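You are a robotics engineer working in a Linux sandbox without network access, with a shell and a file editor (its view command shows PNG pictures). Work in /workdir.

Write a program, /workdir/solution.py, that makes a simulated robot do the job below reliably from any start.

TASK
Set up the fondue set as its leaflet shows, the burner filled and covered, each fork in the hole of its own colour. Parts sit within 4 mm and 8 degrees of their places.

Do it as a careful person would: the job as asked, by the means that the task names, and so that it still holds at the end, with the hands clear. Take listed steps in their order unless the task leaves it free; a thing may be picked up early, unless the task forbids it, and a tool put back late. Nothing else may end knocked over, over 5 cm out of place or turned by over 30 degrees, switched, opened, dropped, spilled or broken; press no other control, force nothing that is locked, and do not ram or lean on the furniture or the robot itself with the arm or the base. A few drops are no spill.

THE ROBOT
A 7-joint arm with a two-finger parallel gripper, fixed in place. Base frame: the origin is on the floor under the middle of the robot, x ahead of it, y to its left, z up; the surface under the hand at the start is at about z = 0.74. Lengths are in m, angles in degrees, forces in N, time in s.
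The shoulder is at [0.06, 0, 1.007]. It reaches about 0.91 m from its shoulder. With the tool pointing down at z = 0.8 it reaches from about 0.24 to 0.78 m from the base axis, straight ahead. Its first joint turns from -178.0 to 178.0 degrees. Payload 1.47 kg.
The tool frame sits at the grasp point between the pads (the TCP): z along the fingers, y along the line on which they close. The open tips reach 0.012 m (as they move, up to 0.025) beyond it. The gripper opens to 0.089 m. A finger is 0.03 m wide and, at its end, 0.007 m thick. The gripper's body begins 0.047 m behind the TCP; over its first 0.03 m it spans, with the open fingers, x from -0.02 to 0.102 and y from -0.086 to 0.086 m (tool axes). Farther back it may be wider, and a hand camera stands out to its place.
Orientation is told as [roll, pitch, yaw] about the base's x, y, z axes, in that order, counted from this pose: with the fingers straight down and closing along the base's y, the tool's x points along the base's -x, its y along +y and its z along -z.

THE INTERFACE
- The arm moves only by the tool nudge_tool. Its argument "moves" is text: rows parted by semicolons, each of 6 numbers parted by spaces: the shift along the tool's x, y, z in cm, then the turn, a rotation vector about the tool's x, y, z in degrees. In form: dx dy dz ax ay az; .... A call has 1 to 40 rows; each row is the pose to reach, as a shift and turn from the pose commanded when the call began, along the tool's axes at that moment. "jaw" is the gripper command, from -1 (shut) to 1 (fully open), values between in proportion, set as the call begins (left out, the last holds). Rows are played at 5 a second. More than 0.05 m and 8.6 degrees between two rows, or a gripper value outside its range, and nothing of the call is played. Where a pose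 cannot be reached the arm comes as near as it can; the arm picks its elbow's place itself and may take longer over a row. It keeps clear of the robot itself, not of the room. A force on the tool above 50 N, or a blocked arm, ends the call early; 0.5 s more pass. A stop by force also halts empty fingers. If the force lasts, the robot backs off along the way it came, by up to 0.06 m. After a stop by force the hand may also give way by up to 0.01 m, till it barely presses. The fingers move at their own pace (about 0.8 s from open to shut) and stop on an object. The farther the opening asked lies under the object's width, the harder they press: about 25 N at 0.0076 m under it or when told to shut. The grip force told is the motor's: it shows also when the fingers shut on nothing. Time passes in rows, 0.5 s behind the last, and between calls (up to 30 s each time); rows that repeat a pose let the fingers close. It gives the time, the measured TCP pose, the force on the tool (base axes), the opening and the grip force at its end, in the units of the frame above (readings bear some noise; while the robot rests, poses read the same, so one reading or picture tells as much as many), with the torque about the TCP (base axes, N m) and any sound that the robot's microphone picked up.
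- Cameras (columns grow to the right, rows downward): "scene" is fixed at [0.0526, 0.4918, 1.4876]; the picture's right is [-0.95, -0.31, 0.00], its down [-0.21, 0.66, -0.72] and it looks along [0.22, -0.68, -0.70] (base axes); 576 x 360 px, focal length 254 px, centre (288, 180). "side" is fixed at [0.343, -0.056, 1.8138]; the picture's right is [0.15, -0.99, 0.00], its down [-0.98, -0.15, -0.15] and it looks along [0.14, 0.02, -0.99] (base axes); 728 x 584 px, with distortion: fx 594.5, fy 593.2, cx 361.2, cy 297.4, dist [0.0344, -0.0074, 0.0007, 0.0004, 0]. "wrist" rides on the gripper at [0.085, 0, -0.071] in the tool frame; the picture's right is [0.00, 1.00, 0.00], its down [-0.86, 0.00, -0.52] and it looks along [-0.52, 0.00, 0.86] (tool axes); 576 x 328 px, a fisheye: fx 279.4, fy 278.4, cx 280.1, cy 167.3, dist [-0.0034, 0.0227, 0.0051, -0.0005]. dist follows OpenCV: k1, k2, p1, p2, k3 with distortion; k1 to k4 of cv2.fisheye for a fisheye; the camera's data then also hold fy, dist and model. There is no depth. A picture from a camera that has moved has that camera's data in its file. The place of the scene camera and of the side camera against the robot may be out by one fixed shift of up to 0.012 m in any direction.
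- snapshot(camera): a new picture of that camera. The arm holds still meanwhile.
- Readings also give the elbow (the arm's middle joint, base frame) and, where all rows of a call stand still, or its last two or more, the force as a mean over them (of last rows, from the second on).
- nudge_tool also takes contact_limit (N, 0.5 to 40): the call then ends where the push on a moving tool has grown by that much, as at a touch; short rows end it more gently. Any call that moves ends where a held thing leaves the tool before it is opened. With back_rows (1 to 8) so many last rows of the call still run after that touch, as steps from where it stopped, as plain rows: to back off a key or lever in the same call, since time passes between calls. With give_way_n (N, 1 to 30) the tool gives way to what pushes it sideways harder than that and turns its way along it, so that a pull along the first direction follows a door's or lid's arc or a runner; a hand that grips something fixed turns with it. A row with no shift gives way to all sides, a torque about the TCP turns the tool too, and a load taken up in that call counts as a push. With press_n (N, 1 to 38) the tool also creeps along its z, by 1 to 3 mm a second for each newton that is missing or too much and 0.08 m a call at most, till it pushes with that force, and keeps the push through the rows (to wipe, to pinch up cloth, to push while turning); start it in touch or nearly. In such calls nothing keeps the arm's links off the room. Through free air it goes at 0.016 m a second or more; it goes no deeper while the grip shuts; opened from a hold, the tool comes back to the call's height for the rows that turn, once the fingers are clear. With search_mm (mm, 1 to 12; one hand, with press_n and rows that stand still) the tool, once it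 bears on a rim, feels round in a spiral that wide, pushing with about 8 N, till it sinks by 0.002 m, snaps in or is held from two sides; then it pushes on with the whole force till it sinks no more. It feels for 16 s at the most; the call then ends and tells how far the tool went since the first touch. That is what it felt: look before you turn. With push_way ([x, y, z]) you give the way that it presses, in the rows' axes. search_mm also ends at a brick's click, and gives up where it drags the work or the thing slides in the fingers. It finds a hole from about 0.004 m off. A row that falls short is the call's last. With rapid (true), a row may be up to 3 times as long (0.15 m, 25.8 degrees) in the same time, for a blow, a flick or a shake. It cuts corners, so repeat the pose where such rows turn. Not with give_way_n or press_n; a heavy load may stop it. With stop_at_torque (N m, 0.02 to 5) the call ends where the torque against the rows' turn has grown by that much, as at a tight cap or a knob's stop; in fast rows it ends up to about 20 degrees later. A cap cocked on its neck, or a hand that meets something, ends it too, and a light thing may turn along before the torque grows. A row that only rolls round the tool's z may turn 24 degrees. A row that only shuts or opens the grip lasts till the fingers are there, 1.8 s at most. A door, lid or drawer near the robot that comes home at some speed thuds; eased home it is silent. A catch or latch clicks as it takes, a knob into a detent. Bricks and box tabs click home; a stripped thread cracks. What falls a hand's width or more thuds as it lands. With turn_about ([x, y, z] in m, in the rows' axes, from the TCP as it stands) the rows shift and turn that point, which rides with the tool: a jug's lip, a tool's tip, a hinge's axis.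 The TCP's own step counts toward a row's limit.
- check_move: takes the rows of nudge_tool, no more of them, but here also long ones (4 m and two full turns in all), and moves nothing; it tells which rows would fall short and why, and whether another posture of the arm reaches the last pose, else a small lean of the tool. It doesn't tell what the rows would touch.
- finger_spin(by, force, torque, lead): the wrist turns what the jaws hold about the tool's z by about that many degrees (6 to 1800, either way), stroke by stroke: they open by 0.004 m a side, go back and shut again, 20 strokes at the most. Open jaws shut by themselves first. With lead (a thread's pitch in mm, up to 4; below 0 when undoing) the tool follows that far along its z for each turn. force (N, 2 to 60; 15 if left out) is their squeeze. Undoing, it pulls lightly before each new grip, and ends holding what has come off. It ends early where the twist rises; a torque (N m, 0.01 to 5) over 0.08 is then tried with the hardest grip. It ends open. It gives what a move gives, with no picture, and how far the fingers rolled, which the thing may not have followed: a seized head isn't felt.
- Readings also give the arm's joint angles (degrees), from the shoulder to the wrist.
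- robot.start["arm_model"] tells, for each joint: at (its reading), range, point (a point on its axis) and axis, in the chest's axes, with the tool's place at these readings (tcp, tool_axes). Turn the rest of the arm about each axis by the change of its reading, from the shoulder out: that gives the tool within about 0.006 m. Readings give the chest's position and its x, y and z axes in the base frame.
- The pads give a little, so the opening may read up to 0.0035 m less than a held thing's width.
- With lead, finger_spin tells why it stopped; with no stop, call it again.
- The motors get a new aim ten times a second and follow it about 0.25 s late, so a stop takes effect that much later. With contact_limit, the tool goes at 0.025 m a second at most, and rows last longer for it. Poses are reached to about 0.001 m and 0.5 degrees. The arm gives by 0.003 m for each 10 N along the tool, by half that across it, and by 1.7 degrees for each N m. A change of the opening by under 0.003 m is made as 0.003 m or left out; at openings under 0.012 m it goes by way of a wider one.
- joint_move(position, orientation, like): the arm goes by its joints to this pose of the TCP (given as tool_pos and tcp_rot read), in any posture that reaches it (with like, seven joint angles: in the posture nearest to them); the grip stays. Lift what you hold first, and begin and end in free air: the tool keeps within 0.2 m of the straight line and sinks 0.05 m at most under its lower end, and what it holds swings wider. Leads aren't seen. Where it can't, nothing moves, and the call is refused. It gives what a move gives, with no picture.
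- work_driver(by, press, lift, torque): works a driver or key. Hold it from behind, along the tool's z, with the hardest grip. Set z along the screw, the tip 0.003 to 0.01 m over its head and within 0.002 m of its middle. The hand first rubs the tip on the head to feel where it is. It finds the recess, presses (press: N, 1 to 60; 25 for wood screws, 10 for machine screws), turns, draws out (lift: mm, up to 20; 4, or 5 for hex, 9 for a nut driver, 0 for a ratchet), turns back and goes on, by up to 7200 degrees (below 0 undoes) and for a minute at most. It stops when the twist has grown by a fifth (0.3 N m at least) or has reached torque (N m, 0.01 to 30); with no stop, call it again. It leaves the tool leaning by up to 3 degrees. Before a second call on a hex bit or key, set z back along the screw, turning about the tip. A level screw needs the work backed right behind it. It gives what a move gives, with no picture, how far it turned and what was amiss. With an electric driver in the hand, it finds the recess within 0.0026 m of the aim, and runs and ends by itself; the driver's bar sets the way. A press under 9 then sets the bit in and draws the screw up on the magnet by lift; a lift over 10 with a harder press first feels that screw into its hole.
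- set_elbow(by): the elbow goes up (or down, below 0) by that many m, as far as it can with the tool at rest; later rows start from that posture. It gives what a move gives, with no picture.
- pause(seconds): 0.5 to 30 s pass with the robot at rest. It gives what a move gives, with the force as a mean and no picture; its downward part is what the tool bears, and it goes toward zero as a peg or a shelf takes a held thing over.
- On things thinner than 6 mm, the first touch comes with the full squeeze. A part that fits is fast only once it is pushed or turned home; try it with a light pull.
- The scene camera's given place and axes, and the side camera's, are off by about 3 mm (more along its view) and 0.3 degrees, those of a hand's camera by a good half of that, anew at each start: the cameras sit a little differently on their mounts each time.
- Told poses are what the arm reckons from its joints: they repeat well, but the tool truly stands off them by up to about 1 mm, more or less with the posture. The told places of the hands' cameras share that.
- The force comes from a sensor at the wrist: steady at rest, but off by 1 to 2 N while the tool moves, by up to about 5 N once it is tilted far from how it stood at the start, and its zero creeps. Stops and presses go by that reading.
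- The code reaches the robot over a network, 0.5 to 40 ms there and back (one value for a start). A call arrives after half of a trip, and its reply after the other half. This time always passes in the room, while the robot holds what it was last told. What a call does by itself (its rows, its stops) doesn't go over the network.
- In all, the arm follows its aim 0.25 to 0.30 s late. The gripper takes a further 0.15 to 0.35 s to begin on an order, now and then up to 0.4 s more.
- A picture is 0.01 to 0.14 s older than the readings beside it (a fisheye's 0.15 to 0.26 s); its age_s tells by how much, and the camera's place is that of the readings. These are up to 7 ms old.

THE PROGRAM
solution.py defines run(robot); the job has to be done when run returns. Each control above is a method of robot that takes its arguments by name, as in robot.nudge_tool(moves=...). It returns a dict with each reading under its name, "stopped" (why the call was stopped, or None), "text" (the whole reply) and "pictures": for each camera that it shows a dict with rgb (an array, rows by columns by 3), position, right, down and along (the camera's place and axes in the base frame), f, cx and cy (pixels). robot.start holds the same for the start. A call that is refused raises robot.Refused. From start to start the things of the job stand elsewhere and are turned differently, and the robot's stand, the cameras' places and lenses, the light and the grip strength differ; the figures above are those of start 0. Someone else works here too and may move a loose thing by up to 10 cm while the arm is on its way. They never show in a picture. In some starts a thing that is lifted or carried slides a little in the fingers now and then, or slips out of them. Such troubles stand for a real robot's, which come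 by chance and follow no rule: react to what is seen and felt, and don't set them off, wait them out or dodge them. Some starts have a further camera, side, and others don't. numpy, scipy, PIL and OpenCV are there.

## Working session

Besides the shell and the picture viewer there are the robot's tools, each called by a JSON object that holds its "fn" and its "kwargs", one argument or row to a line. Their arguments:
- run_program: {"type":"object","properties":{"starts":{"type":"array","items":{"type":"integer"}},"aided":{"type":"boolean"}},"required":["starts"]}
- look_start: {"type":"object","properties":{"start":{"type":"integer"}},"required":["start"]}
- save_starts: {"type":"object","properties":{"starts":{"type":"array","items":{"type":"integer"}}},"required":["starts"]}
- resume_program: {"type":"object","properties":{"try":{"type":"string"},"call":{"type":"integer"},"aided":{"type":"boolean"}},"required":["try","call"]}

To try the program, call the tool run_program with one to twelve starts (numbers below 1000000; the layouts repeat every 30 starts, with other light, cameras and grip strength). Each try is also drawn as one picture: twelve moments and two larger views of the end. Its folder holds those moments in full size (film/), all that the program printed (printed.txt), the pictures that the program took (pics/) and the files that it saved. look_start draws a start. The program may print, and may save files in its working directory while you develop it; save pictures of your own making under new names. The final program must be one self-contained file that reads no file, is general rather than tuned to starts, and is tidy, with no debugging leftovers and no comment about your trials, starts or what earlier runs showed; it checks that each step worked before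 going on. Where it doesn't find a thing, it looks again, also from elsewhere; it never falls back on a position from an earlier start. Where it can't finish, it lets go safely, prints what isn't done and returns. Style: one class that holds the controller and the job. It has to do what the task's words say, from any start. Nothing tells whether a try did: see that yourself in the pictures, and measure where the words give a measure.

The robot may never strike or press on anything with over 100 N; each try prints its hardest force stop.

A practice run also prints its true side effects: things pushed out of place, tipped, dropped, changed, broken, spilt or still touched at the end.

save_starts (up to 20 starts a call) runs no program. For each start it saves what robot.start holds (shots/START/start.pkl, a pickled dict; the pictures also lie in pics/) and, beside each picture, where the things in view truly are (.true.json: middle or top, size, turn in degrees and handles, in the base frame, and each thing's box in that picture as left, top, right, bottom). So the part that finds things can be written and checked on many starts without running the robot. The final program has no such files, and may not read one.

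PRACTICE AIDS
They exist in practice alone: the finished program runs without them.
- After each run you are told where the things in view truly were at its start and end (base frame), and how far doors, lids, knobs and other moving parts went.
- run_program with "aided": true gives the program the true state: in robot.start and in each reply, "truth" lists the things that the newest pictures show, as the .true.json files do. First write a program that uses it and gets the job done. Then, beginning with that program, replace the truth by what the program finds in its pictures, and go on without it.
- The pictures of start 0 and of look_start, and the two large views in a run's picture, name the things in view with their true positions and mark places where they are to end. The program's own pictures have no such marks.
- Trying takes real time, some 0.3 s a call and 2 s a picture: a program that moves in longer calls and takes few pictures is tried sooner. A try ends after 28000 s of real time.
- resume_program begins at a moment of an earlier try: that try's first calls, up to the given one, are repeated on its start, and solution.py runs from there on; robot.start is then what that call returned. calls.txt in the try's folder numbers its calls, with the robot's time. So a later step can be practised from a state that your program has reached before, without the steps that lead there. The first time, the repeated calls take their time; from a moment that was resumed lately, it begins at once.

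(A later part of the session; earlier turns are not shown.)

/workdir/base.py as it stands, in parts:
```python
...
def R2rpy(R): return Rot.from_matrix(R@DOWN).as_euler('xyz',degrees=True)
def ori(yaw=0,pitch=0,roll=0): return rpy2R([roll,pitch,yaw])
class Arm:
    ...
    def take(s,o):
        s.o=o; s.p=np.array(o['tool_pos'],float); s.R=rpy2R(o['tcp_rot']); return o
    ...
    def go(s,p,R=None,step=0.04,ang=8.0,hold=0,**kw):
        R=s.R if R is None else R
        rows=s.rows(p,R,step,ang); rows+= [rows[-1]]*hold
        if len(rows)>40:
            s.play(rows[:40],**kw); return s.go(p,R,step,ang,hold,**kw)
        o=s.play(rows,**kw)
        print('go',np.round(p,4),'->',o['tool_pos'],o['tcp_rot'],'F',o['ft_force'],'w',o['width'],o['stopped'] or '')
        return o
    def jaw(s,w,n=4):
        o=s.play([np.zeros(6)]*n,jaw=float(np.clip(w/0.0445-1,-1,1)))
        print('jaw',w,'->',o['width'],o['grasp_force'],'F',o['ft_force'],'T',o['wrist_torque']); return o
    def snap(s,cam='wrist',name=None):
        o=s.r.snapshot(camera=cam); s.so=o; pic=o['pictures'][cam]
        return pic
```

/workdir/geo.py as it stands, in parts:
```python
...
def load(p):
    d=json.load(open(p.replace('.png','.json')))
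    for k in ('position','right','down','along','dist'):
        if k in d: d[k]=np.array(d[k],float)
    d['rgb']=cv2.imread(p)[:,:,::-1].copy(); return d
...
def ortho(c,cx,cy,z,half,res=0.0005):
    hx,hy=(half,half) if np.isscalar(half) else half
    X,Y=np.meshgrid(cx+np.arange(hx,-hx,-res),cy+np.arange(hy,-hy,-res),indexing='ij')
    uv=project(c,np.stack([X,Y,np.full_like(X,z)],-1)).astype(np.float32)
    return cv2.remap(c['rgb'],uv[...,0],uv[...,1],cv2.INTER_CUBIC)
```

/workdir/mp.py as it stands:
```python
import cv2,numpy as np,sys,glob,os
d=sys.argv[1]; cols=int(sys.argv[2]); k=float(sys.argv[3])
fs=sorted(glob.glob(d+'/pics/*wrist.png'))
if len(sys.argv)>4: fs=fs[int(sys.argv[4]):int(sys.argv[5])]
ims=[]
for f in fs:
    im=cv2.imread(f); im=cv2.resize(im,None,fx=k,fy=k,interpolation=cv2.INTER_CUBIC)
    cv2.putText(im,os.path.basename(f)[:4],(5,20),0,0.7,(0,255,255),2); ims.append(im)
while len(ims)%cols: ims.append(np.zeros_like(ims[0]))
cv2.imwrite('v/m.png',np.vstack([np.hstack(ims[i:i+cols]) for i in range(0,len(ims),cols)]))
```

View /workdir/v/m.png

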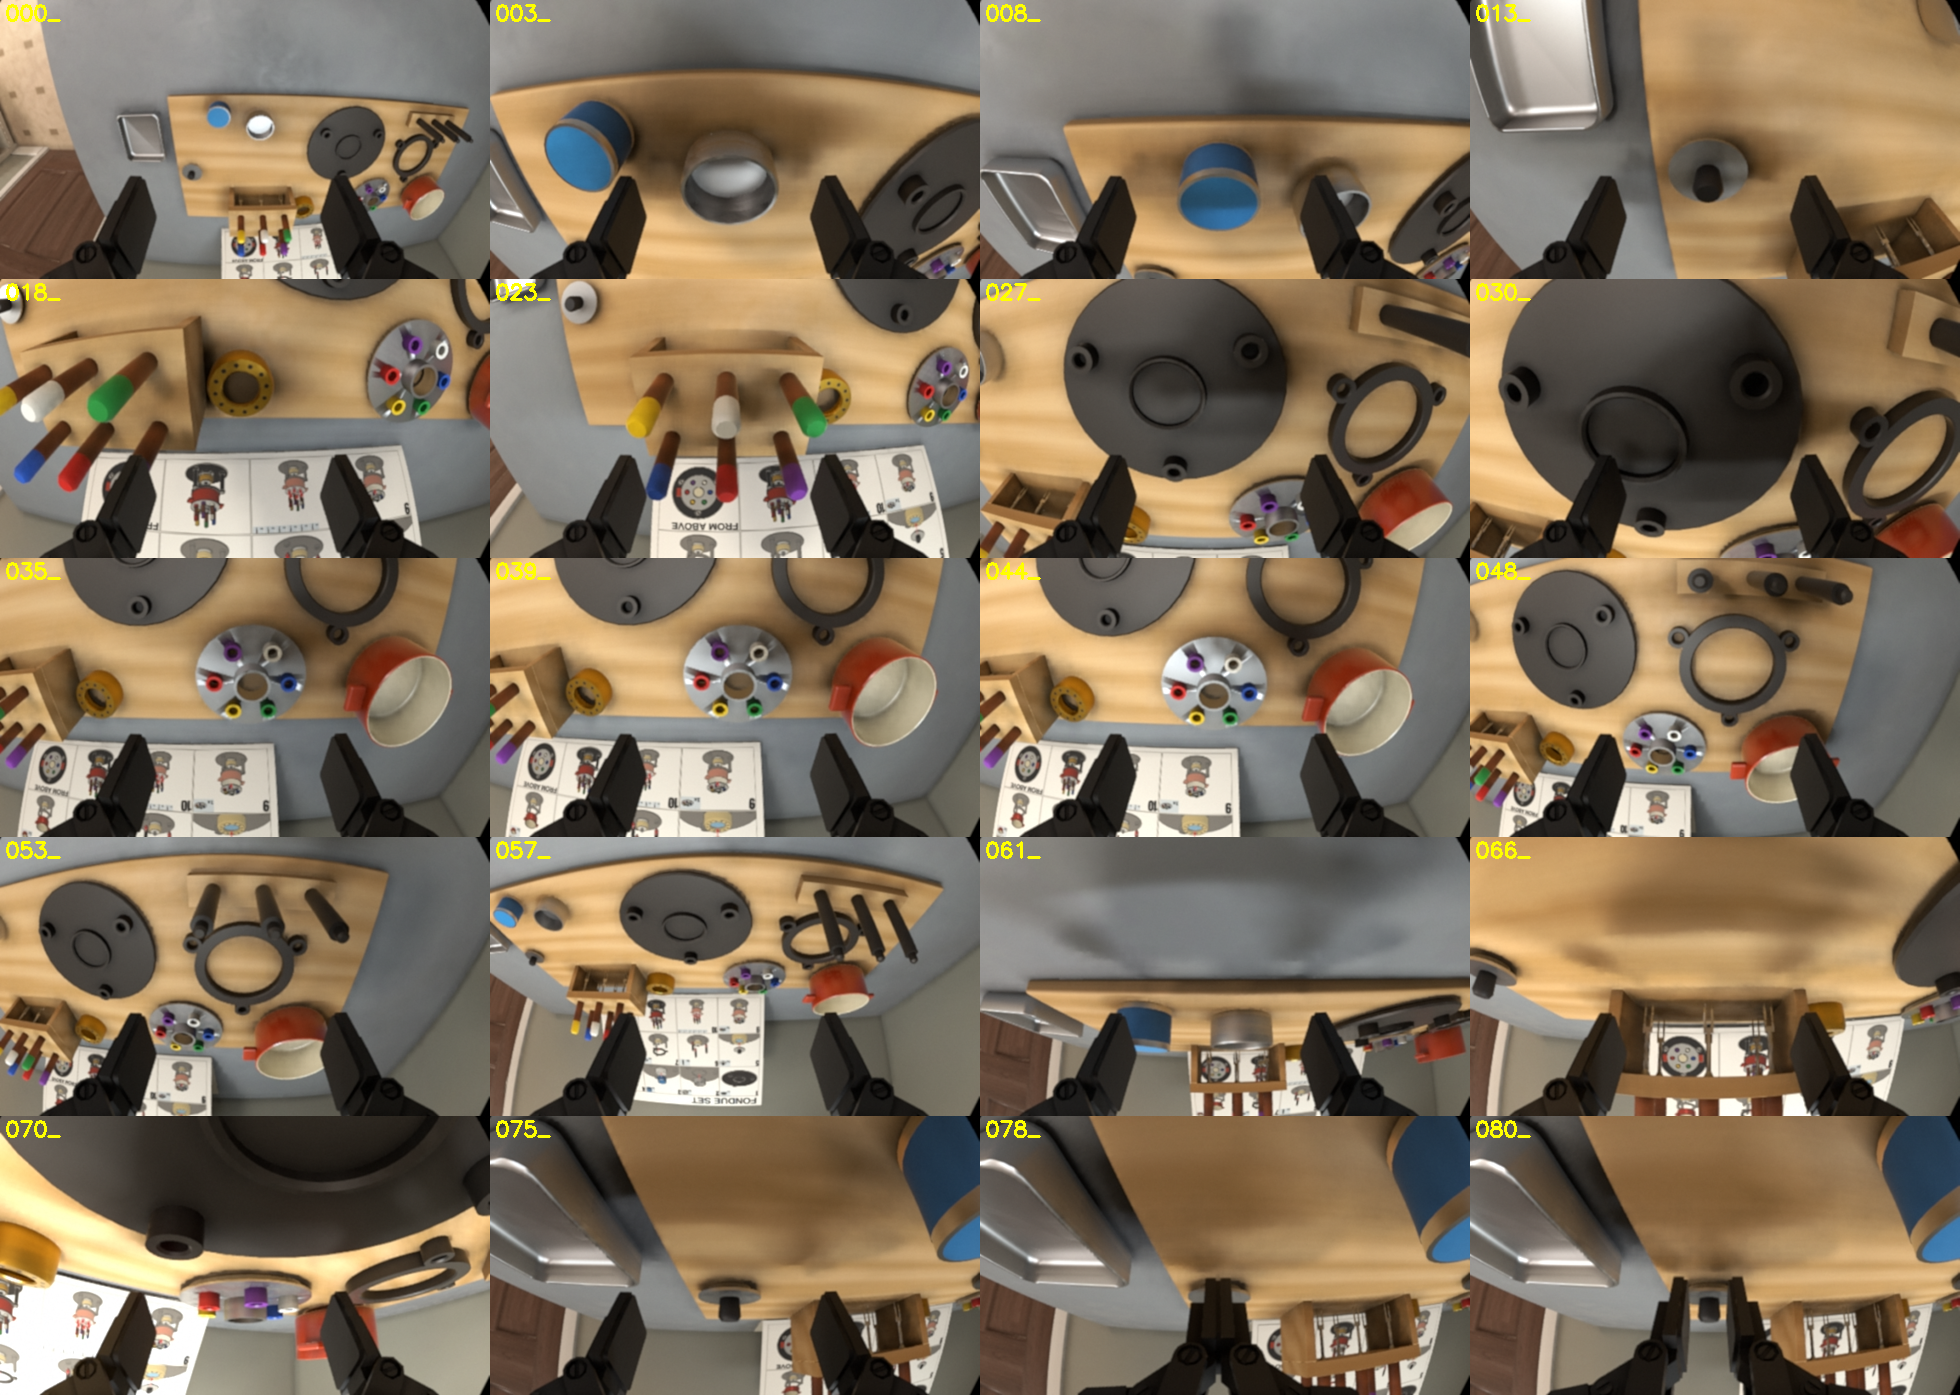

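View /workdir/runs/006_start2/film.png

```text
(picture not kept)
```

```bash
cd /workdir; cat > kin.py <<'E'
import numpy as np
from scipy.spatial.transform import Rotation as Rot
def rot(axis,a):
    x,y,z=axis; K=np.array([[0,-z,y],[z,0,-x],[-y,x,0]])
    return np.eye(3)+np.sin(a)*K+(1-np.cos(a))*(K@K)
class Kin:
    def __init__(s,start):
        m=start['arm_model']; s.q0=np.radians(m['at']); s.lim=np.radians(m['range'])
        C=np.array(start['chest axes']).T; c=np.array(start['chest position'])
        s.pt=np.array(m['point'])@C.T+c; ax=np.array(m['axis'])@C.T; s.ax=ax/np.linalg.norm(ax,axis=1)[:,None]
        s.p0=C@m['tcp']+c; s.R0=C@np.array(m['tool_axes']).T
    def fk(s,q):
        R=np.eye(3);t=np.zeros(3);P=[];A=[]
        for i in range(7):
            P.append(R@s.pt[i]+t);A.append(R@s.ax[i])
            Ri=rot(s.ax[i],q[i]-s.q0[i]); t=t+R@(s.pt[i]-Ri@s.pt[i]); R=R@Ri
        return R@s.p0+t,R@s.R0,np.array(P),np.array(A)
    def ik(s,p,R,q=None,j3=0):
        az=np.arctan2(p[1],p[0]-0.06)
        if q is None:
            yaw=np.arctan2(R[1,1],R[0,1])-np.pi/2
            q=np.array([az,0.5,j3,1.7,0,1.2,(az-yaw)%(2*np.pi)-np.pi])
        q=q.copy()
        for it in range(60):
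            pp,RR,P,A=s.fk(q)
            e=np.r_[p-pp,0.3*Rot.from_matrix(R@RR.T).as_rotvec()]
            if np.linalg.norm(e)<1e-4: return q
            J=np.vstack([np.cross(A,pp-P).T,0.3*A.T]); J[:,2]=0
            d=J.T@np.linalg.solve(J@J.T+1e-4*np.eye(6),e)
            q+=d*min(1,0.3/np.abs(d).max())
        return None
E
python3 -c "
import pickle
from kin import *
from base import *
np.set_printoptions(precision=4,suppress=True,linewidth=160)
for s in range(0,30):
    st=pickle.load(open(f'shots/{s}/start.pkl','rb'))
    print(s,st['joint angles'],st['tcp_rot'],st['pictures']['wrist']['f'],st['pictures']['wrist']['rgb'].shape,st['pictures']['scene']['position'],st['pictures']['scene']['f'],st['pictures']['scene']['rgb'].shape)
k=Kin(st)
p,R,P,A=k.fk(np.zeros(7));print(p,R,P,A,sep='\n')
print(k.fk(np.radians([-97.4, -30.9, 92.2, 88.1, 30.9, 90.8, 175.3]))[:2])
for y in (90,180,270): print(np.degrees(k.ik(np.array([0.55,0.15,0.8]),ori(y))))
"
```

```text
0 [-42.3, -15.7, 24.2, 123.0, 6.8, 71.4, 158.8] [0.0, -0.1, 0.0] 279.4 (328, 576, 3) [0.0526 0.4918 1.4876] 253.5 (360, 576, 3)
1 [33.5, 1.2, 3.3, 106.0, -0.1, 72.8, -143.1] [0.0, -0.1, -0.1] 279.4 (328, 576, 3) [ 0.0587 -0.4931  1.4913] 251.8 (360, 576, 3)
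2 [-33.4, -29.7, 15.9, 125.6, 7.9, 83.4, 159.5] [0.1, 0.1, 0.1] 279.4 (328, 576, 3) [0.2301 0.6462 1.3307] 193.0 (360, 576, 3)
3 [38.5, -9.9, -2.6, 112.6, -0.4, 77.3, -144.0] [0.0, 0.0, 0.1] 279.4 (328, 576, 3) [ 0.06   -0.4985  1.3294] 193.0 (360, 576, 3)
4 [58.0, -12.3, 0.8, 106.7, 0.1, 85.6, -121.2] [0.0, -0.1, 0.0] 279.4 (328, 576, 3) [ 0.2194 -0.6392  1.3306] 258.4 (360, 576, 3)
5 [94.6, -30.4, -74.7, 113.5, -30.1, 77.2, -150.5] [-0.1, -0.1, 0.0] 279.4 (328, 576, 3) [ 0.0507 -0.6423  1.4868] 270.0 (360, 576, 3)
6 [-38.4, -13.5, 8.4, 120.8, 2.1, 72.6, 149.1] [0.1, 0.0, 0.0] 279.4 (328, 576, 3) [0.229  0.4967 1.3287] 206.9 (360, 576, 3)
7 [79.9, -46.5, -43.5, 123.0, -30.0, 93.7, -135.4] [0.0, 0.0, 0.0] 279.4 (328, 576, 3) [0.224  0.4926 1.3274] 260.1 (360, 576, 3)
8 [-32.2, -16.6, 15.2, 113.4, 4.3, 82.7, 161.9] [0.0, 0.0, 0.0] 279.4 (328, 576, 3) [0.0607 0.4992 1.4906] 227.7 (360, 576, 3)
9 [-37.1, -20.4, 16.6, 124.7, 5.9, 74.9, 157.0] [0.0, 0.0, 0.0] 279.4 (328, 576, 3) [0.0483 0.6412 1.488 ] 193.0 (360, 576, 3)
10 [69.8, -36.7, -35.1, 124.8, -20.2, 86.7, -138.4] [0.0, 0.0, 0.0] 279.4 (328, 576, 3) [ 0.0592 -0.6481  1.4885] 217.7 (360, 576, 3)
11 [93.5, -35.5, -57.9, 122.7, -30.0, 79.6, -133.0] [0.0, 0.0, 0.0] 279.4 (328, 576, 3) [ 0.3964 -0.6421  1.3276] 248.0 (360, 576, 3)
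12 [80.7, -18.1, -45.6, 104.5, -12.8, 88.4, -143.0] [0.0, 0.0, 0.0] 279.4 (328, 576, 3) [ 0.0495 -0.6391  1.4909] 193.0 (360, 576, 3)
13 [80.1, -55.7, -45.1, 116.0, -37.5, 106.2, -141.4] [0.0, 0.0, 0.0] 279.4 (328, 576, 3) [ 0.0554 -0.6405  1.3309] 274.7 (360, 576, 3)
14 [-93.1, -63.2, 45.3, 119.5, 42.2, 109.0, 127.8] [0.1, 0.0, 0.0] 279.4 (328, 576, 3) [ 0.0588 -0.644   1.4904] 236.2 (360, 576, 3)
15 [-55.8, -11.5, 37.3, 111.4, 7.1, 77.9, 159.4] [0.0, 0.0, 0.1] 279.4 (328, 576, 3) [0.0572 0.495  1.4877] 261.1 (360, 576, 3)
16 [-94.3, -44.8, 51.5, 112.7, 33.9, 97.4, 132.5] [0.0, -0.1, 0.0] 279.4 (328, 576, 3) [ 0.0501 -0.641   1.488 ] 270.1 (360, 576, 3)
17 [-38.7, -18.4, 9.2, 124.0, 3.1, 74.2, 149.3] [0.1, -0.1, -0.1] 279.4 (328, 576, 3) [0.2199 0.4923 1.4868] 218.2 (360, 576, 3)
18 [43.5, -12.9, -5.9, 117.2, -1.4, 75.6, -141.9] [0.0, 0.0, 0.0] 279.4 (328, 576, 3) [ 0.0547 -0.4922  1.3282] 256.9 (360, 576, 3)
19 [-38.5, -19.2, 6.5, 117.7, 2.2, 81.4, 147.3] [0.0, 0.0, 0.1] 279.4 (328, 576, 3) [0.058  0.4949 1.3286] 236.6 (360, 576, 3)
20 [43.7, -12.7, -5.9, 111.2, -1.3, 81.5, -141.8] [-0.1, 0.1, -0.1] 279.4 (328, 576, 3) [ 0.2294 -0.4948  1.3305] 220.3 (360, 576, 3)
21 [44.0, -12.8, -6.4, 112.6, -1.4, 80.1, -141.9] [0.0, 0.1, -0.1] 279.4 (328, 576, 3) [ 0.0579 -0.6439  1.3294] 220.5 (360, 576, 3)
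22 [-48.2, 1.8, 4.7, 100.9, -0.2, 77.1, 136.4] [-0.1, -0.1, 0.2] 279.4 (328, 576, 3) [0.0531 0.4893 1.3316] 207.4 (360, 576, 3)
23 [54.7, -14.0, -19.2, 112.8, -4.6, 80.5, -143.2] [0.0, 0.0, 0.0] 279.4 (328, 576, 3) [ 0.0585 -0.6432  1.331 ] 218.2 (360, 576, 3)
24 [72.9, -24.1, -39.7, 127.4, -15.8, 72.4, -139.3] [0.0, 0.2, -0.1] 279.4 (328, 576, 3) [ 0.0589 -0.6453  1.3293] 224.4 (360, 576, 3)
25 [-48.2, -24.3, -0.4, 121.4, -0.1, 82.9, 131.3] [0.0, 0.0, 0.1] 279.4 (328, 576, 3) [ 0.2235 -0.6414  1.3283] 238.2 (360, 576, 3)
26 [43.4, -5.3, 0.3, 101.9, 0.0, 83.4, -136.4] [0.0, 0.0, 0.1] 279.4 (328, 576, 3) [ 0.0593 -0.6455  1.3299] 247.3 (360, 576, 3)
27 [49.1, 3.0, 1.1, 94.9, -0.1, 82.2, -129.8] [-0.1, 0.0, 0.0] 279.4 (328, 576, 3) [ 0.2236 -0.6405  1.3297] 297.5 (360, 576, 3)
28 [63.1, -35.8, -24.9, 125.3, -14.2, 88.0, -137.1] [0.0, 0.0, 0.2] 279.4 (328, 576, 3) [0.227  0.4991 1.4863] 258.3 (360, 576, 3)
29 [41.8, -11.8, -2.6, 106.0, -0.6, 85.8, -140.8] [0.0, 0.0, 0.0] 279.4 (328, 576, 3) [ 0.0575 -0.4927  1.3301] 246.9 (360, 576, 3)
[-0.041   0.0001  1.8893]
[[-1.      0.0006  0.0001]
 [-0.0006 -1.      0.0001]
 [ 0.0001  0.0001  1.    ]]
[[ 0.06    0.0001  1.007 ]
 [ 0.06    0.0001  1.007 ]
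 [ 0.0601  0.0001  1.3   ]
 [ 0.1125  0.0001  1.3   ]
 [ 0.035   0.0001  1.6425]
 [ 0.035   0.0001  1.6425]
 [-0.041   0.0001  1.7395]]
[[ 0.      0.      1.    ]
 [-0.0004  1.      0.    ]
 [ 0.      0.      1.    ]
 [-0.0005  1.     -0.    ]
 [ 0.      0.      1.    ]
 [-0.0005  1.     -0.0001]
 [ 0.0001  0.0001  1.    ]]
(array([0.55  , 0.1513, 1.0797]), array([[-1.    , -0.0033, -0.0053],
       [-0.0033,  1.    ,  0.001 ],
       [ 0.0053,  0.001 , -1.    ]]))
[ 16.9753  21.709    0.     118.3821  -0.0136  39.9034 107.0113]
[ 16.974   21.7173   0.     118.3691  -0.0136  39.9081  17.01  ]
[ 16.9801  21.7191   0.     118.3663  -0.0136  39.9091 -72.9839]
```

```bash
cd /workdir; cat >> base.py <<'E'
    def jgo(s,p,R):
        from kin import Kin
        if not hasattr(s,'k'): s.k=Kin(s.r.start)
        q=s.k.ik(np.array(p,float),R)
        t0=s.o['t']
        o=s.take(s.r.joint_move(position=[float(v) for v in p],orientation=[float(v) for v in R2rpy(R)],like=[float(v) for v in np.degrees(q)]))
        print('jgo',np.round(p,3),np.degrees(q).round(0),'->',o['tool_pos'],o['tcp_rot'],o['joint angles'],'dt %.1f'%(o['t']-t0),o['stopped'] or '')
        return o
E
cat > solution.py <<'E'
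import sys,os
sys.path.insert(0,'/workdir')
from base import *
import io,contextlib
def O(yaw,tilt=0,az=0):
    ax=np.array([np.sin(np.radians(az)),-np.cos(np.radians(az)),0])
    return Rot.from_rotvec(ax*tilt,degrees=True).as_matrix()@ori(yaw)
def run(robot):
    a=Arm(robot)
    def look(p,R,safe=0.96):
        with contextlib.redirect_stdout(io.StringIO()):
            if a.p[2]<safe-0.01: a.go([a.p[0],a.p[1],safe])
        a.jgo([p[0],p[1],safe],R)
        with contextlib.redirect_stdout(io.StringIO()):
            o=a.go(p,R,hold=2,step=0.03)
        a.snap(); print('   ',o['tool_pos'],o['joint angles'],o['stopped'])
    look([0.53,0.15,0.80],O(180)); print(a.o['text'])
    look([0.55,0.15,0.80],O(90))
    look([0.55,0.15,0.80],O(270))
    look([0.66,0.27,0.81],O(180,15,25))
    look([0.704,0.27,0.81],O(110,15,25))
    look([0.65,0.38,0.85],O(215,20,35))
    look([0.70,0.42,0.85],O(110,30,35))
    look([0.56,0.36,0.80],O(200,0))
    look([0.48,0.375,0.885],O(180,0))
    look([0.52,0.375,0.885],O(180,-30))
    look([0.48,0.26,0.83],O(90,35,90))
    look([0.68,0.11,0.81],O(270,10,0))
    look([0.704,0.19,0.80],O(90,45,70))
    look([0.67,0.34,0.81],O(70,50,60))
E
```

```text
(no output)
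```

{"fn": "run_program", "kwargs": {
  "starts": [2]
}}

```text
start 2: the program crashed; ended at 54 s after 36 calls; force stops 0; side effects: none; picture: runs/007_start2/film.png
truly, at the start (base frame, m): burner cup middle [0.499, -0.031, 0.764], turned -124.0 degrees; fuel gel insert middle [0.475, -0.104, 0.767], turned -105.0 degrees; brass burner collar middle [0.721, 0.084, 0.764], turned -170.0 degrees; snuffer middle [0.613, -0.168, 0.764], turned 115.0 degrees; iron leg middle [0.48, 0.425, 0.805], turned -90.0 degrees; iron leg middle [0.48, 0.375, 0.805], turned -90.0 degrees; iron leg middle [0.48, 0.325, 0.805], turned -90.0 degrees; iron pot ring middle [0.59, 0.36, 0.758], turned -90.0 degrees; fondue pot middle [0.702, 0.438, 0.785], turned -90.0 degrees; fork ring middle [0.704, 0.27, 0.765], turned -90.0 degrees; red fondue fork middle [0.73, -0.02, 0.821], turned -90.0 degrees; yellow fondue fork middle [0.68, -0.065, 0.821], turned -90.0 degrees; green fondue fork middle [0.68, 0.025, 0.821], turned -90.0 degrees; blue fondue fork middle [0.73, -0.065, 0.821], turned -90.0 degrees; white fondue fork middle [0.68, -0.02, 0.821], turned -90.0 degrees; purple fondue fork middle [0.73, 0.025, 0.821], turned -90.0 degrees
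truly, at the end (base frame, m): burner cup middle [0.499, -0.031, 0.764], turned -124.0 degrees; fuel gel insert middle [0.475, -0.104, 0.767], turned -105.0 degrees; brass burner collar middle [0.721, 0.084, 0.764], turned -170.0 degrees; snuffer middle [0.613, -0.168, 0.764], turned 115.0 degrees; iron leg middle [0.48, 0.425, 0.805], turned -90.0 degrees; iron leg middle [0.48, 0.375, 0.805], turned -90.0 degrees; iron leg middle [0.48, 0.325, 0.805], turned -90.0 degrees; iron pot ring middle [0.59, 0.36, 0.758], turned -90.0 degrees; fondue pot middle [0.701, 0.438, 0.785], turned -90.0 degrees; fork ring middle [0.695, 0.241, 0.765], turned -91.0 degrees; red fondue fork middle [0.73, -0.02, 0.821], turned -90.0 degrees; yellow fondue fork middle [0.68, -0.065, 0.821], turned -90.0 degrees; green fondue fork middle [0.68, 0.025, 0.821], turned -90.0 degrees; blue fondue fork middle [0.73, -0.065, 0.821], turned -90.0 degrees; white fondue fork middle [0.68, -0.02, 0.821], turned -90.0 degrees; purple fondue fork middle [0.73, 0.025, 0.821], turned -90.0 degrees
.9, 107.7, -0.6, 63.8, -72.6] dt 4.3 
    [0.5496, 0.15, 0.8004] [16.3, 21.6, 0.8, 118.6, -0.6, 39.8, -72.3] None
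jgo [0.66 0.27 0.96] [24. 26.  0. 88.  0. 51. 24.] -> [0.66, 0.2696, 0.9597] [-6.3, 13.5, 179.3] [25.7, 26.2, -1.9, 87.7, 1.2, 51.3, 23.4] dt 2.6 
    [0.6601, 0.2711, 0.8097] [25.0, 37.3, -0.9, 96.2, 1.9, 31.4, 22.7] None
jgo [0.704 0.27  0.96 ] [23. 35.  0. 74.  1. 56. 92.] -> [0.7038, 0.2699, 0.9603] [-15.2, -1.3, 110.2] [23.5, 34.9, -1.3, 74.1, 1.7, 55.6, 91.7] dt 2.1 
    [0.7035, 0.2694, 0.81] [23.6, 44.6, -1.3, 83.4, 2.5, 37.1, 90.9] None
jgo [0.65 0.38 0.96] [33. 32.  0. 81.  1. 47. -3.] -> [0.6502, 0.3807, 0.9601] [-0.1, 20.1, -144.9] [32.1, 32.1, 0.7, 80.7, 0.8, 47.1, -3.0] dt 2.6 
    [0.6497, 0.3791, 0.8494] [31.8, 39.2, 1.0, 88.1, 0.6, 32.8, -3.0] None
jgo [0.7  0.42 0.96] [ 33.  40.   0.  72.   2.  37. 102.] -> [0.6999, 0.4198, 0.9598] [-29.0, -7.5, 112.0] [33.7, 40.6, -0.9, 72.0, 2.6, 37.6, 101.5] dt 2.8 
    [0.7001, 0.4204, 0.8508] [33.7, 48.1, -0.7, 77.5, 3.5, 24.4, 100.5] None
jgo [0.56 0.36 0.96] [36. 30.  0. 78. -0. 72. 16.] -> [0.5601, 0.3603, 0.9595] [0.1, -0.1, -160.1] [35.0, 29.8, 1.1, 77.7, -0.6, 72.7, 16.2] dt 2.4 
    [0.56, 0.3603, 0.8] [34.7, 39.0, 1.4, 89.9, -1.2, 51.2, 16.5] None
jgo [0.48  0.375 0.96 ] [42. 18.  0. 95. -0. 67. 42.] -> [0.4799, 0.3747, 0.9604] [0.0, 0.2, 179.9] [40.9, 18.1, 1.0, 94.9, -0.5, 66.9, 42.2] dt 1.2 
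    [0.4798, 0.3757, 0.8846] [40.7, 22.3, 1.3, 101.7, -0.7, 56.0, 42.3] None
AttributeError: 'NoneType' object has no attribute 'degrees'

The above exception was the direct cause of the following exception:

Traceback (most recent call last):
  File "solution.py", line 26, in run
    look([0.52,0.375,0.885],O(180,-30))
    ~~~~^^^^^^^^^^^^^^^^^^^^^^^^^^^^^^^
  File "solution.py", line 13, in look
    a.jgo([p[0],p[1],safe],R)
    ~~~~~^^^^^^^^^^^^^^^^^^^^
  File "/workdir/base.py", line 37, in jgo
    o=s.take(s.r.joint_move(position=[float(v) for v in p],orientation=[float(v) for v in R2rpy(R)],like=[float(v) for v in np.degrees(q)]))
                                                                                                                            ~~~~~~~~~~^^^
TypeError: loop of ufunc does not support argument 0 of type NoneType which has no callable degrees method
```

```bash
cd /workdir; head -18 runs/007_start2/printed.txt; python3 mp.py runs/007_start2 3 1.1 1 10
```

```text
jgo [0.53 0.15 0.96] [ 18.   5.   0. 112.  -0.  63.  18.] -> [0.5308, 0.1502, 0.96] [0.0, 0.0, -179.9] [16.8, 5.0, 0.9, 112.2, -0.1, 62.8, 17.7] dt 3.5 
    [0.5291, 0.15, 0.7998] [16.6, 18.7, 1.1, 123.1, -0.6, 38.2, 18.2] None
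t: 5.7
tool_pos: [0.5291, 0.15, 0.7998]
tcp_rot: [0.0, 0.0, 179.9]
ft_force: [-0.1, 0.1, -0.2]
mean force: [0.27, 0.3, -0.47]
wrist_torque: [-0.01, -0.01, 0.0]
width: 0.0889
grasp_force: 0.0
joint angles: [16.6, 18.7, 1.1, 123.1, -0.6, 38.2, 18.2]
elbow: [0.1969, 0.0421, 1.268]
joints allow a turn about the tool's z of: [200.0, -230.0]
chest position: [0.0002, 0.0, 1.007]
chest axes: [[1.0, 0.0, 0.0], [0.0, 1.0, 0.0], [0.0, 0.0, 1.0]]
jgo [0.55 0.15 0.96] [ 17.   8.   0. 108.  -0.  64. 107.] -> [0.5497, 0.1499, 0.9599] [0.2, 0.2, 89.9] [19.6, 8.6, -2.7, 107.6, 0.3, 64.0, 106.9] dt 2.5 
    [0.5509, 0.1509, 0.8] [16.9, 21.7, 0.2, 118.4, -0.2, 39.6, 107.2] None
jgo [0.55 0.15 0.96] [ 17.   8.   0. 108.  -0.  64. -73.] -> [0.5505, 0.1495, 0.96] [-0.1, 0.2, -90.1] [12.3, 8.6, 4.9, 107.7, -0.6, 63.8, -72.6] dt 4.3 
```

View /workdir/v/m.png

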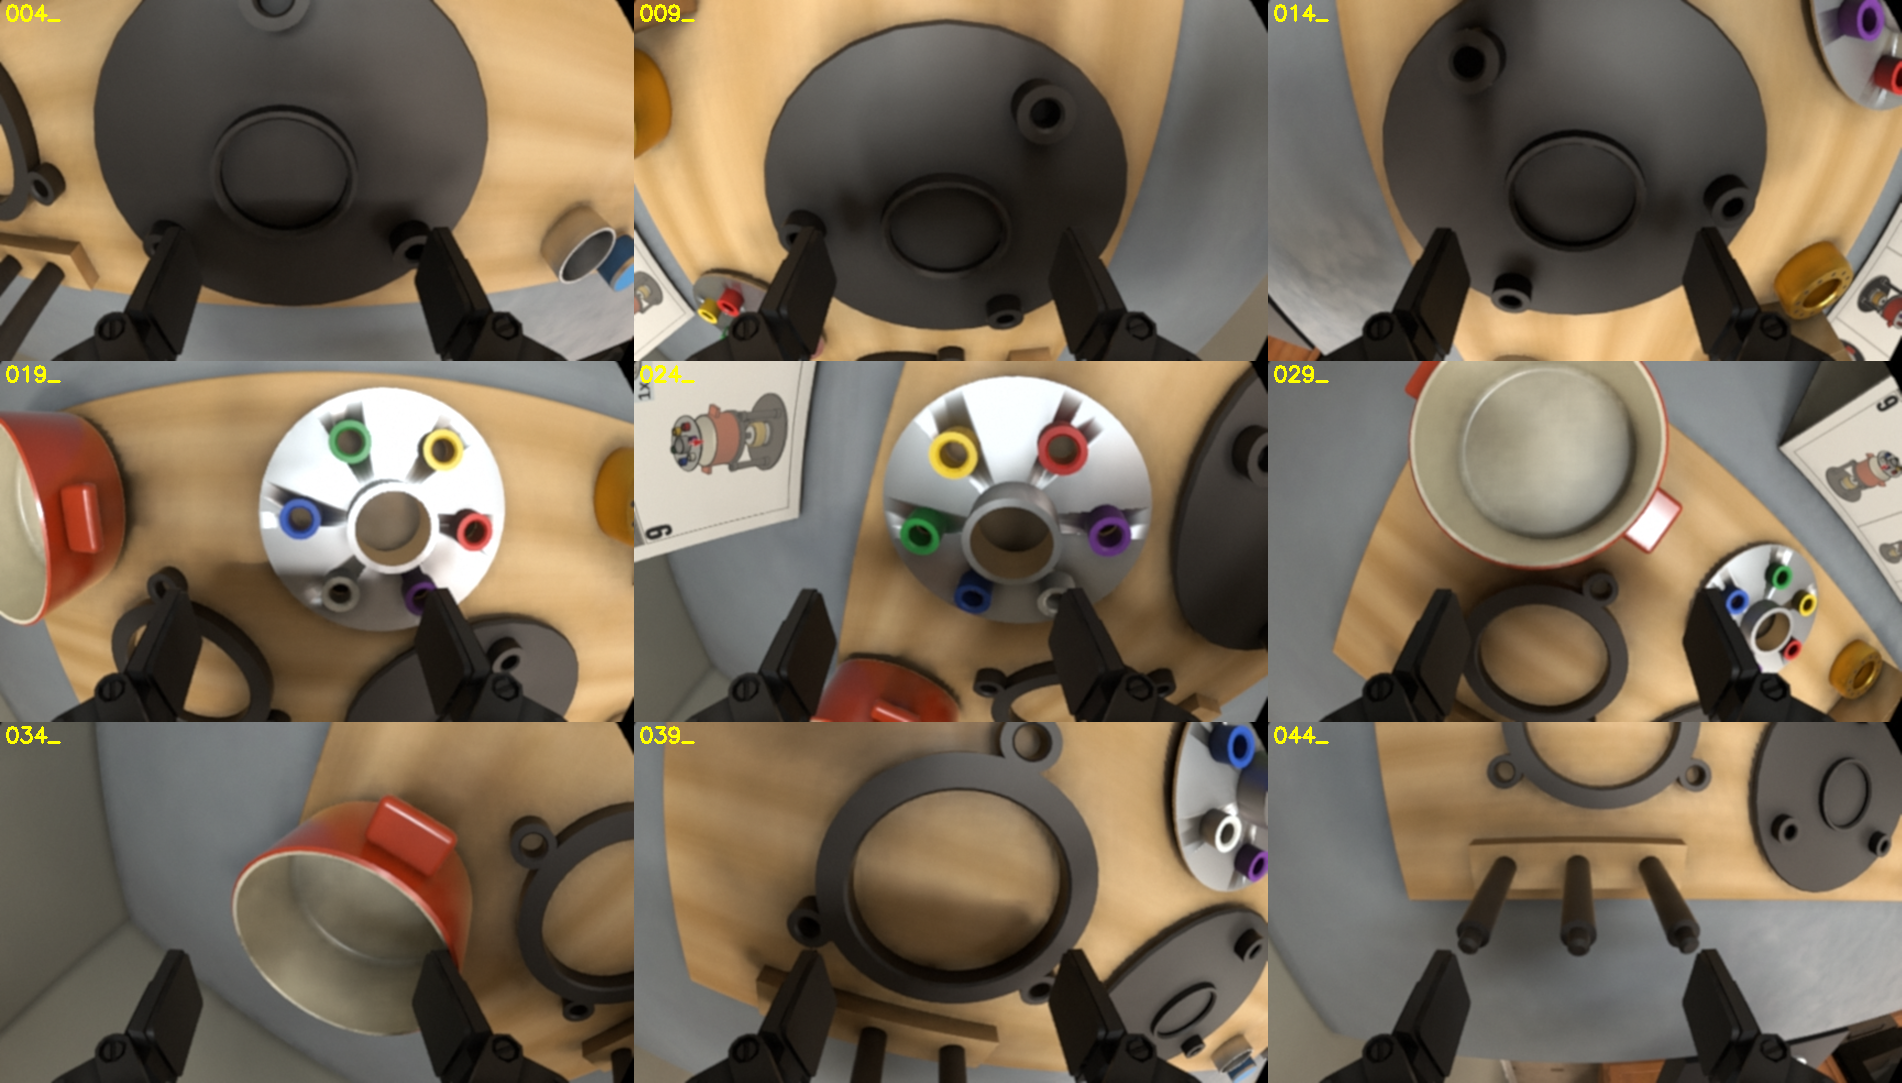

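```bash
cd /workdir; cat > orth.py <<'E'
from geo import *
import sys
def og(f,cx,cy,z,half,res,gain=1.0):
    c=load(f); im=ortho(c,cx,cy,z,half,res)[:,:,::-1].astype(float)
    im=(255*(np.clip(im,0,255)/255)**(1/gain)).astype(np.uint8).copy()
    n=im.shape[0]
    for k in range(-20,21):
        u=int(round((half-k*0.01)/res))
        if 0<=u<n:
            for j in range(-20,21):
                v=int(round((half-j*0.01)/res))
                cv2.circle(im,(u,v),1 if (k or j) else 3,(0,255,0),-1)
    return im
if __name__=='__main__':
    d='runs/007_start2/pics/'
    ims=[og(d+'004_wrist.png',0.55,0.15,0.765,0.11,0.00035,1.8),og(d+'009_wrist.png',0.55,0.15,0.765,0.11,0.00035,1.8),og(d+'014_wrist.png',0.55,0.15,0.765,0.11,0.00035,1.8)]
    im2=[og(d+'019_wrist.png',0.695,0.241,0.770,0.11,0.00035),og(d+'024_wrist.png',0.695,0.241,0.770,0.11,0.00035),og(d+'039_wrist.png',0.59,0.36,0.764,0.11,0.00035,1.3)]
    cv2.imwrite('v/m.png',np.vstack([np.hstack(ims),np.hstack(im2)]))
E
python3 orth.py
```

```text
(no output)
```

View /workdir/v/m.png

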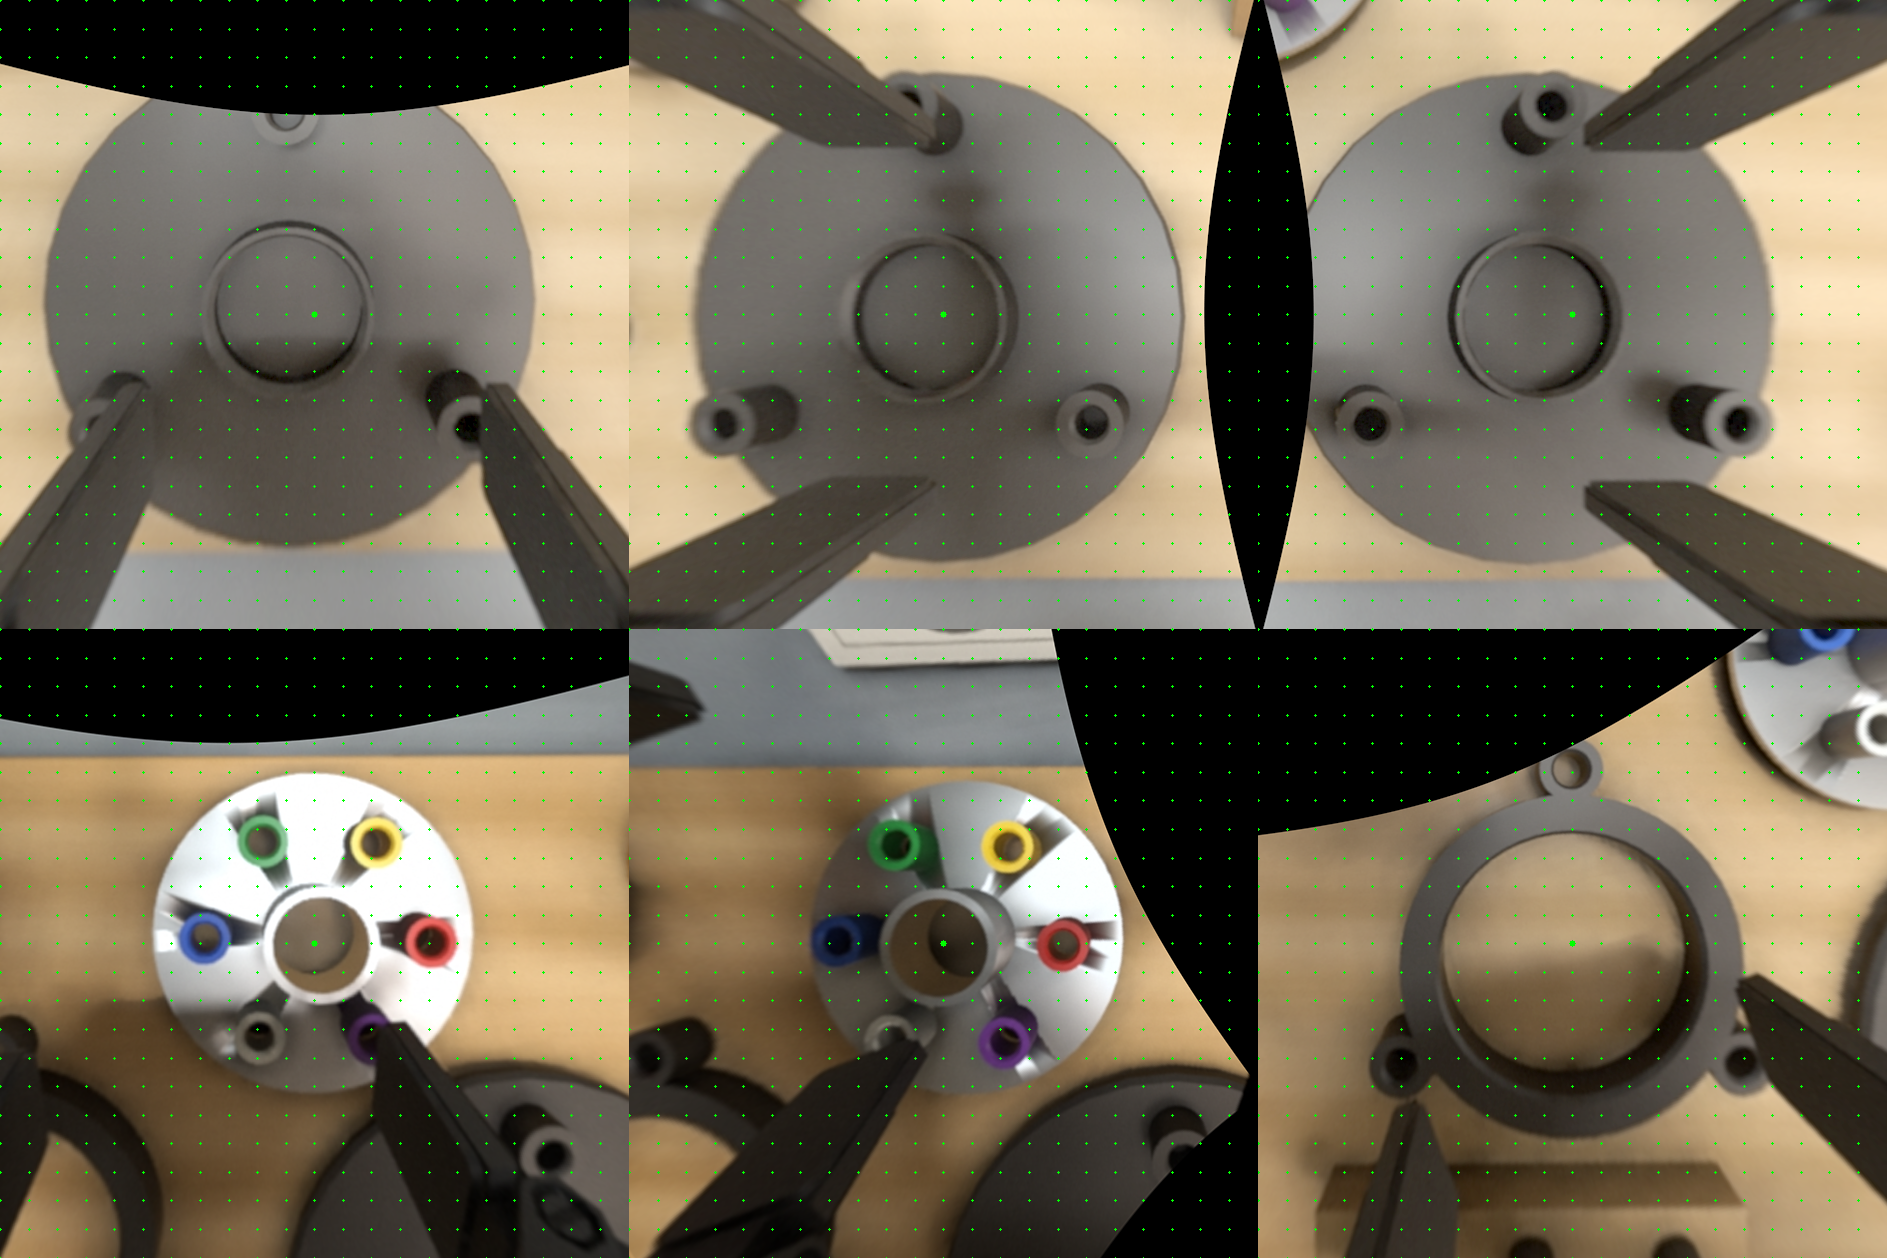

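```bash
cd /workdir; cat > solution.py <<'E'
import sys,os
sys.path.insert(0,'/workdir')
from base import *
import io,contextlib
def O(yaw,tilt=0,az=0):
    ax=np.array([np.sin(np.radians(az)),-np.cos(np.radians(az)),0])
    return Rot.from_rotvec(ax*tilt,degrees=True).as_matrix()@ori(yaw)
def ext(w): return 0.0591+np.sqrt(0.055**2-(w/2-0.009)**2)+0.0606-0.15
Z=np.array([0,0,1.])
def run(robot):
    a=Arm(robot); T={}
    log=[]
    def say(*x): log.append(' '.join(str(v) for v in x))
    def snap():
        a.snap()
        for t in a.so.get('truth',[]) if isinstance(a.so.get('truth'),list) else a.so['truth']['things']:
            T[t['name']]=t
    def tr(n): t=T[n]; return t['centre'],t['foot_top_z'],t['yaw'],t['tilt']
    def over(p,R,safe):
        if a.p[2]<safe-0.01: a.go([a.p[0],a.p[1],safe])
        a.jgo([p[0],p[1],safe],R)
    def fine(p,R):
        a.go(p,R,step=0.03,hold=2)
        if np.linalg.norm(a.p-p)>0.0006: a.go(p,R,hold=2)
    def force(): o=a.take(robot.pause(seconds=0.6)); return np.array(o['mean force']),np.array(o['wrist_torque'])
    def pp(name,g,R,w,opn,dst,R2,safe=0.95,rel=None,hover=0.012):
        """g: tip point at grasp; dst: expected tip point at the end"""
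        p=np.array(g)-R[:,2]*ext(w); over(p,R,safe); a.jaw(opn); snap(); fine(p+0.04*Z,R); snap()
        fine(p,R); f0=force(); snap(); a.jaw(0,6); say(name,'grip',a.o['width'],a.o['grasp_force'],a.o['ft_force']); snap()
        a.go(p+0.03*Z,R,step=0.015); f1=force(); snap(); say('  load',(f1[0]-f0[0]).round(2),(f1[1]-f0[1]).round(2),'w',a.o['width'],tr(name))
        q=np.array(dst)-R2[:,2]*ext(w); over(q,R2,safe); snap(); fine(q+0.04*Z,R2); snap(); fine(q+hover*Z,R2); snap(); say('  hover',a.p,a.o['width'],tr(name))
        o=a.go(q-0.008*Z,R2,step=0.001,contact_limit=4); say('  touch dz',(a.p-q).round(4),o['ft_force'],o['stopped']); snap(); say('  ',tr(name))
        a.jaw(rel or opn); a.go(a.p+0.05*Z); snap(); say('  end',tr(name))
    with contextlib.redirect_stdout(io.StringIO()):
      try:
        C=np.array([0.55,0.01,0.760])
        a.jgo([0.52,-0.15,1.0],O(180)); snap(); a.jgo([0.52,0.2,1.0],O(180)); snap()
        xy=lambda n:np.r_[T[n]['centre'][:2],0]
        pp('burner cup',xy('burner cup')+Z*0.762,O(270),0.05,0.07,C+Z*0.010,O(270))
        pp('fuel gel insert',xy('fuel gel insert')+Z*0.7755,O(150),0.041,0.06,C+Z*0.0255,O(150),hover=0.026)
        pp('brass burner collar',xy('brass burner collar')+Z*0.761,O(270),0.057,0.075,C+Z*0.020,O(270),hover=0.026)
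        pp('snuffer',xy('snuffer')+Z*0.765,O(180),0.013,0.035,C+Z*0.045,O(180))
      finally:
        sys.__stdout__.write('\n'.join(log)+'\n')
E
```

```text
(no output)
```

{"fn": "run_program", "kwargs": {
  "starts": [10],
  "aided": true
}}

```text
start 10: the program ran to its end; ended at 132 s after 115 calls; force stops 0; side effects: none; picture: runs/008_start10/film.png
truly, at the start (base frame, m): burner cup middle [0.651, -0.266, 0.764], turned 92.0 degrees; fuel gel insert middle [0.578, -0.138, 0.767], turned 177.0 degrees; brass burner collar middle [0.698, 0.02, 0.764], turned -91.0 degrees; snuffer middle [0.462, -0.155, 0.764], turned 61.0 degrees; iron leg middle [0.48, 0.275, 0.805], turned -90.0 degrees; iron leg middle [0.48, 0.225, 0.805], turned -90.0 degrees; iron leg middle [0.48, 0.175, 0.805], turned -90.0 degrees; iron pot ring middle [0.59, 0.21, 0.758], turned -90.0 degrees; fondue pot middle [0.702, 0.288, 0.785], turned -90.0 degrees; fork ring middle [0.704, 0.12, 0.765], turned -90.0 degrees; red fondue fork middle [0.73, -0.17, 0.821], turned -90.0 degrees; yellow fondue fork middle [0.68, -0.215, 0.821], turned -90.0 degrees; green fondue fork middle [0.68, -0.125, 0.821], turned -90.0 degrees; blue fondue fork middle [0.73, -0.215, 0.821], turned -90.0 degrees; white fondue fork middle [0.68, -0.17, 0.821], turned -90.0 degrees; purple fondue fork middle [0.73, -0.125, 0.821], turned -90.0 degrees
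truly, at the end (base frame, m): burner cup middle [0.574, -0.24, 0.764], turned 93.0 degrees; fuel gel insert middle [0.55, 0.01, 0.776], turned 178.0 degrees; brass burner collar middle [0.551, 0.011, 0.782], turned -92.0 degrees; snuffer middle [0.551, 0.01, 0.803], turned 61.0 degrees; iron leg middle [0.48, 0.275, 0.805], turned -90.0 degrees; iron leg middle [0.48, 0.225, 0.805], turned -90.0 degrees; iron leg middle [0.48, 0.175, 0.805], turned -90.0 degrees; iron pot ring middle [0.59, 0.21, 0.758], turned -90.0 degrees; fondue pot middle [0.702, 0.288, 0.785], turned -90.0 degrees; fork ring middle [0.704, 0.12, 0.765], turned -90.0 degrees; red fondue fork middle [0.73, -0.17, 0.821], turned -90.0 degrees; yellow fondue fork middle [0.68, -0.215, 0.821], turned -90.0 degrees; green fondue fork middle [0.68, -0.125, 0.821], turned -90.0 degrees; blue fondue fork middle [0.73, -0.215, 0.821], turned -90.0 degrees; white fondue fork middle [0.68, -0.17, 0.821], turned -90.0 degrees; purple fondue fork middle [0.73, -0.125, 0.821], turned -90.0 degrees
burner cup grip 0.0 22.9 [-0.3, -0.3, 0.2]
  load [-0.14 -0.02  0.06] [ 0.01 -0.02 -0.01] w 0.0 ([0.574, -0.24, 0.764], [0.752, 0.776], 93.0, 0)
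  hover [0.5498 0.0103 0.8046] 0.0 ([0.574, -0.24, 0.764], [0.752, 0.776], 93.0, 0)
  touch dz [ 0.0002 -0.0006 -0.007 ] [-0.7, -0.1, 1.6] None
   ([0.574, -0.24, 0.764], [0.752, 0.776], 93.0, 0)
  end ([0.574, -0.24, 0.764], [0.752, 0.776], 93.0, 0)
fuel gel insert grip 0.0408 27.8 [0.1, -0.5, 2.6]
  load [-0.13  0.08 -0.28] [ 0.01 -0.03  0.  ] w 0.0408 ([0.578, -0.138, 0.796], [0.781, 0.811], 178.0, 0)
  hover [0.5504 0.0096 0.8355] 0.0408 ([0.551, 0.01, 0.803], [0.788, 0.818], 178.0, 0)
  touch dz [-0.0002  0.0004 -0.0005] [0.1, -0.3, 0.1] stopped in row 30: the force on the tool changed by as much as was asked; the commanded pose now lies on the row's line, as far along as the tool got
   ([0.55, 0.01, 0.776], [0.761, 0.791], 178.0, 0)
  end ([0.55, 0.01, 0.776], [0.761, 0.791], 178.0, 0)
brass burner collar grip 0.0571 28.0 [0.2, -0.7, 0.6]
  load [ 0.04  0.34 -0.57] [-0.03 -0.02  0.01] w 0.0571 ([0.698, 0.021, 0.794], [0.781, 0.807], -91.0, 1)
  hover [0.5504 0.0096 0.8274] 0.0571 ([0.55, 0.01, 0.81], [0.797, 0.822], -91.0, 0)
  touch dz [ 0.0004  0.0004 -0.001 ] [-0.2, -0.5, 0.7] stopped in row 32: the force on the tool changed by as much as was asked; the commanded pose now lies on the row's line, as far along as the tool got
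   ([0.55, 0.011, 0.783], [0.77, 0.795], -92.0, 0)
  end ([0.55, 0.011, 0.782], [0.77, 0.795], -92.0, 0)
snuffer grip 0.0156 27.9 [0.0, -0.1, 0.2]
  load [-0.05 -0.14 -0.33] [ 0.01 -0.03  0.  ] w 0.0156 ([0.462, -0.155, 0.795], [0.782, 0.807], 60.0, 0)
  hover [0.5501 0.0096 0.8413] 0.0156 ([0.55, 0.009, 0.816], [0.804, 0.829], 60.0, 0)
  touch dz [ 0.0007  0.0003 -0.0014] [0.1, 0.0, 0.3] stopped in row 16: the force on the tool changed by as much as was asked; the commanded pose now lies on the row's line, as far along as the tool got
   ([0.551, 0.01, 0.803], [0.791, 0.816], 61.0, 0)
  end ([0.551, 0.01, 0.803], [0.791, 0.815], 61.0, 0)
```

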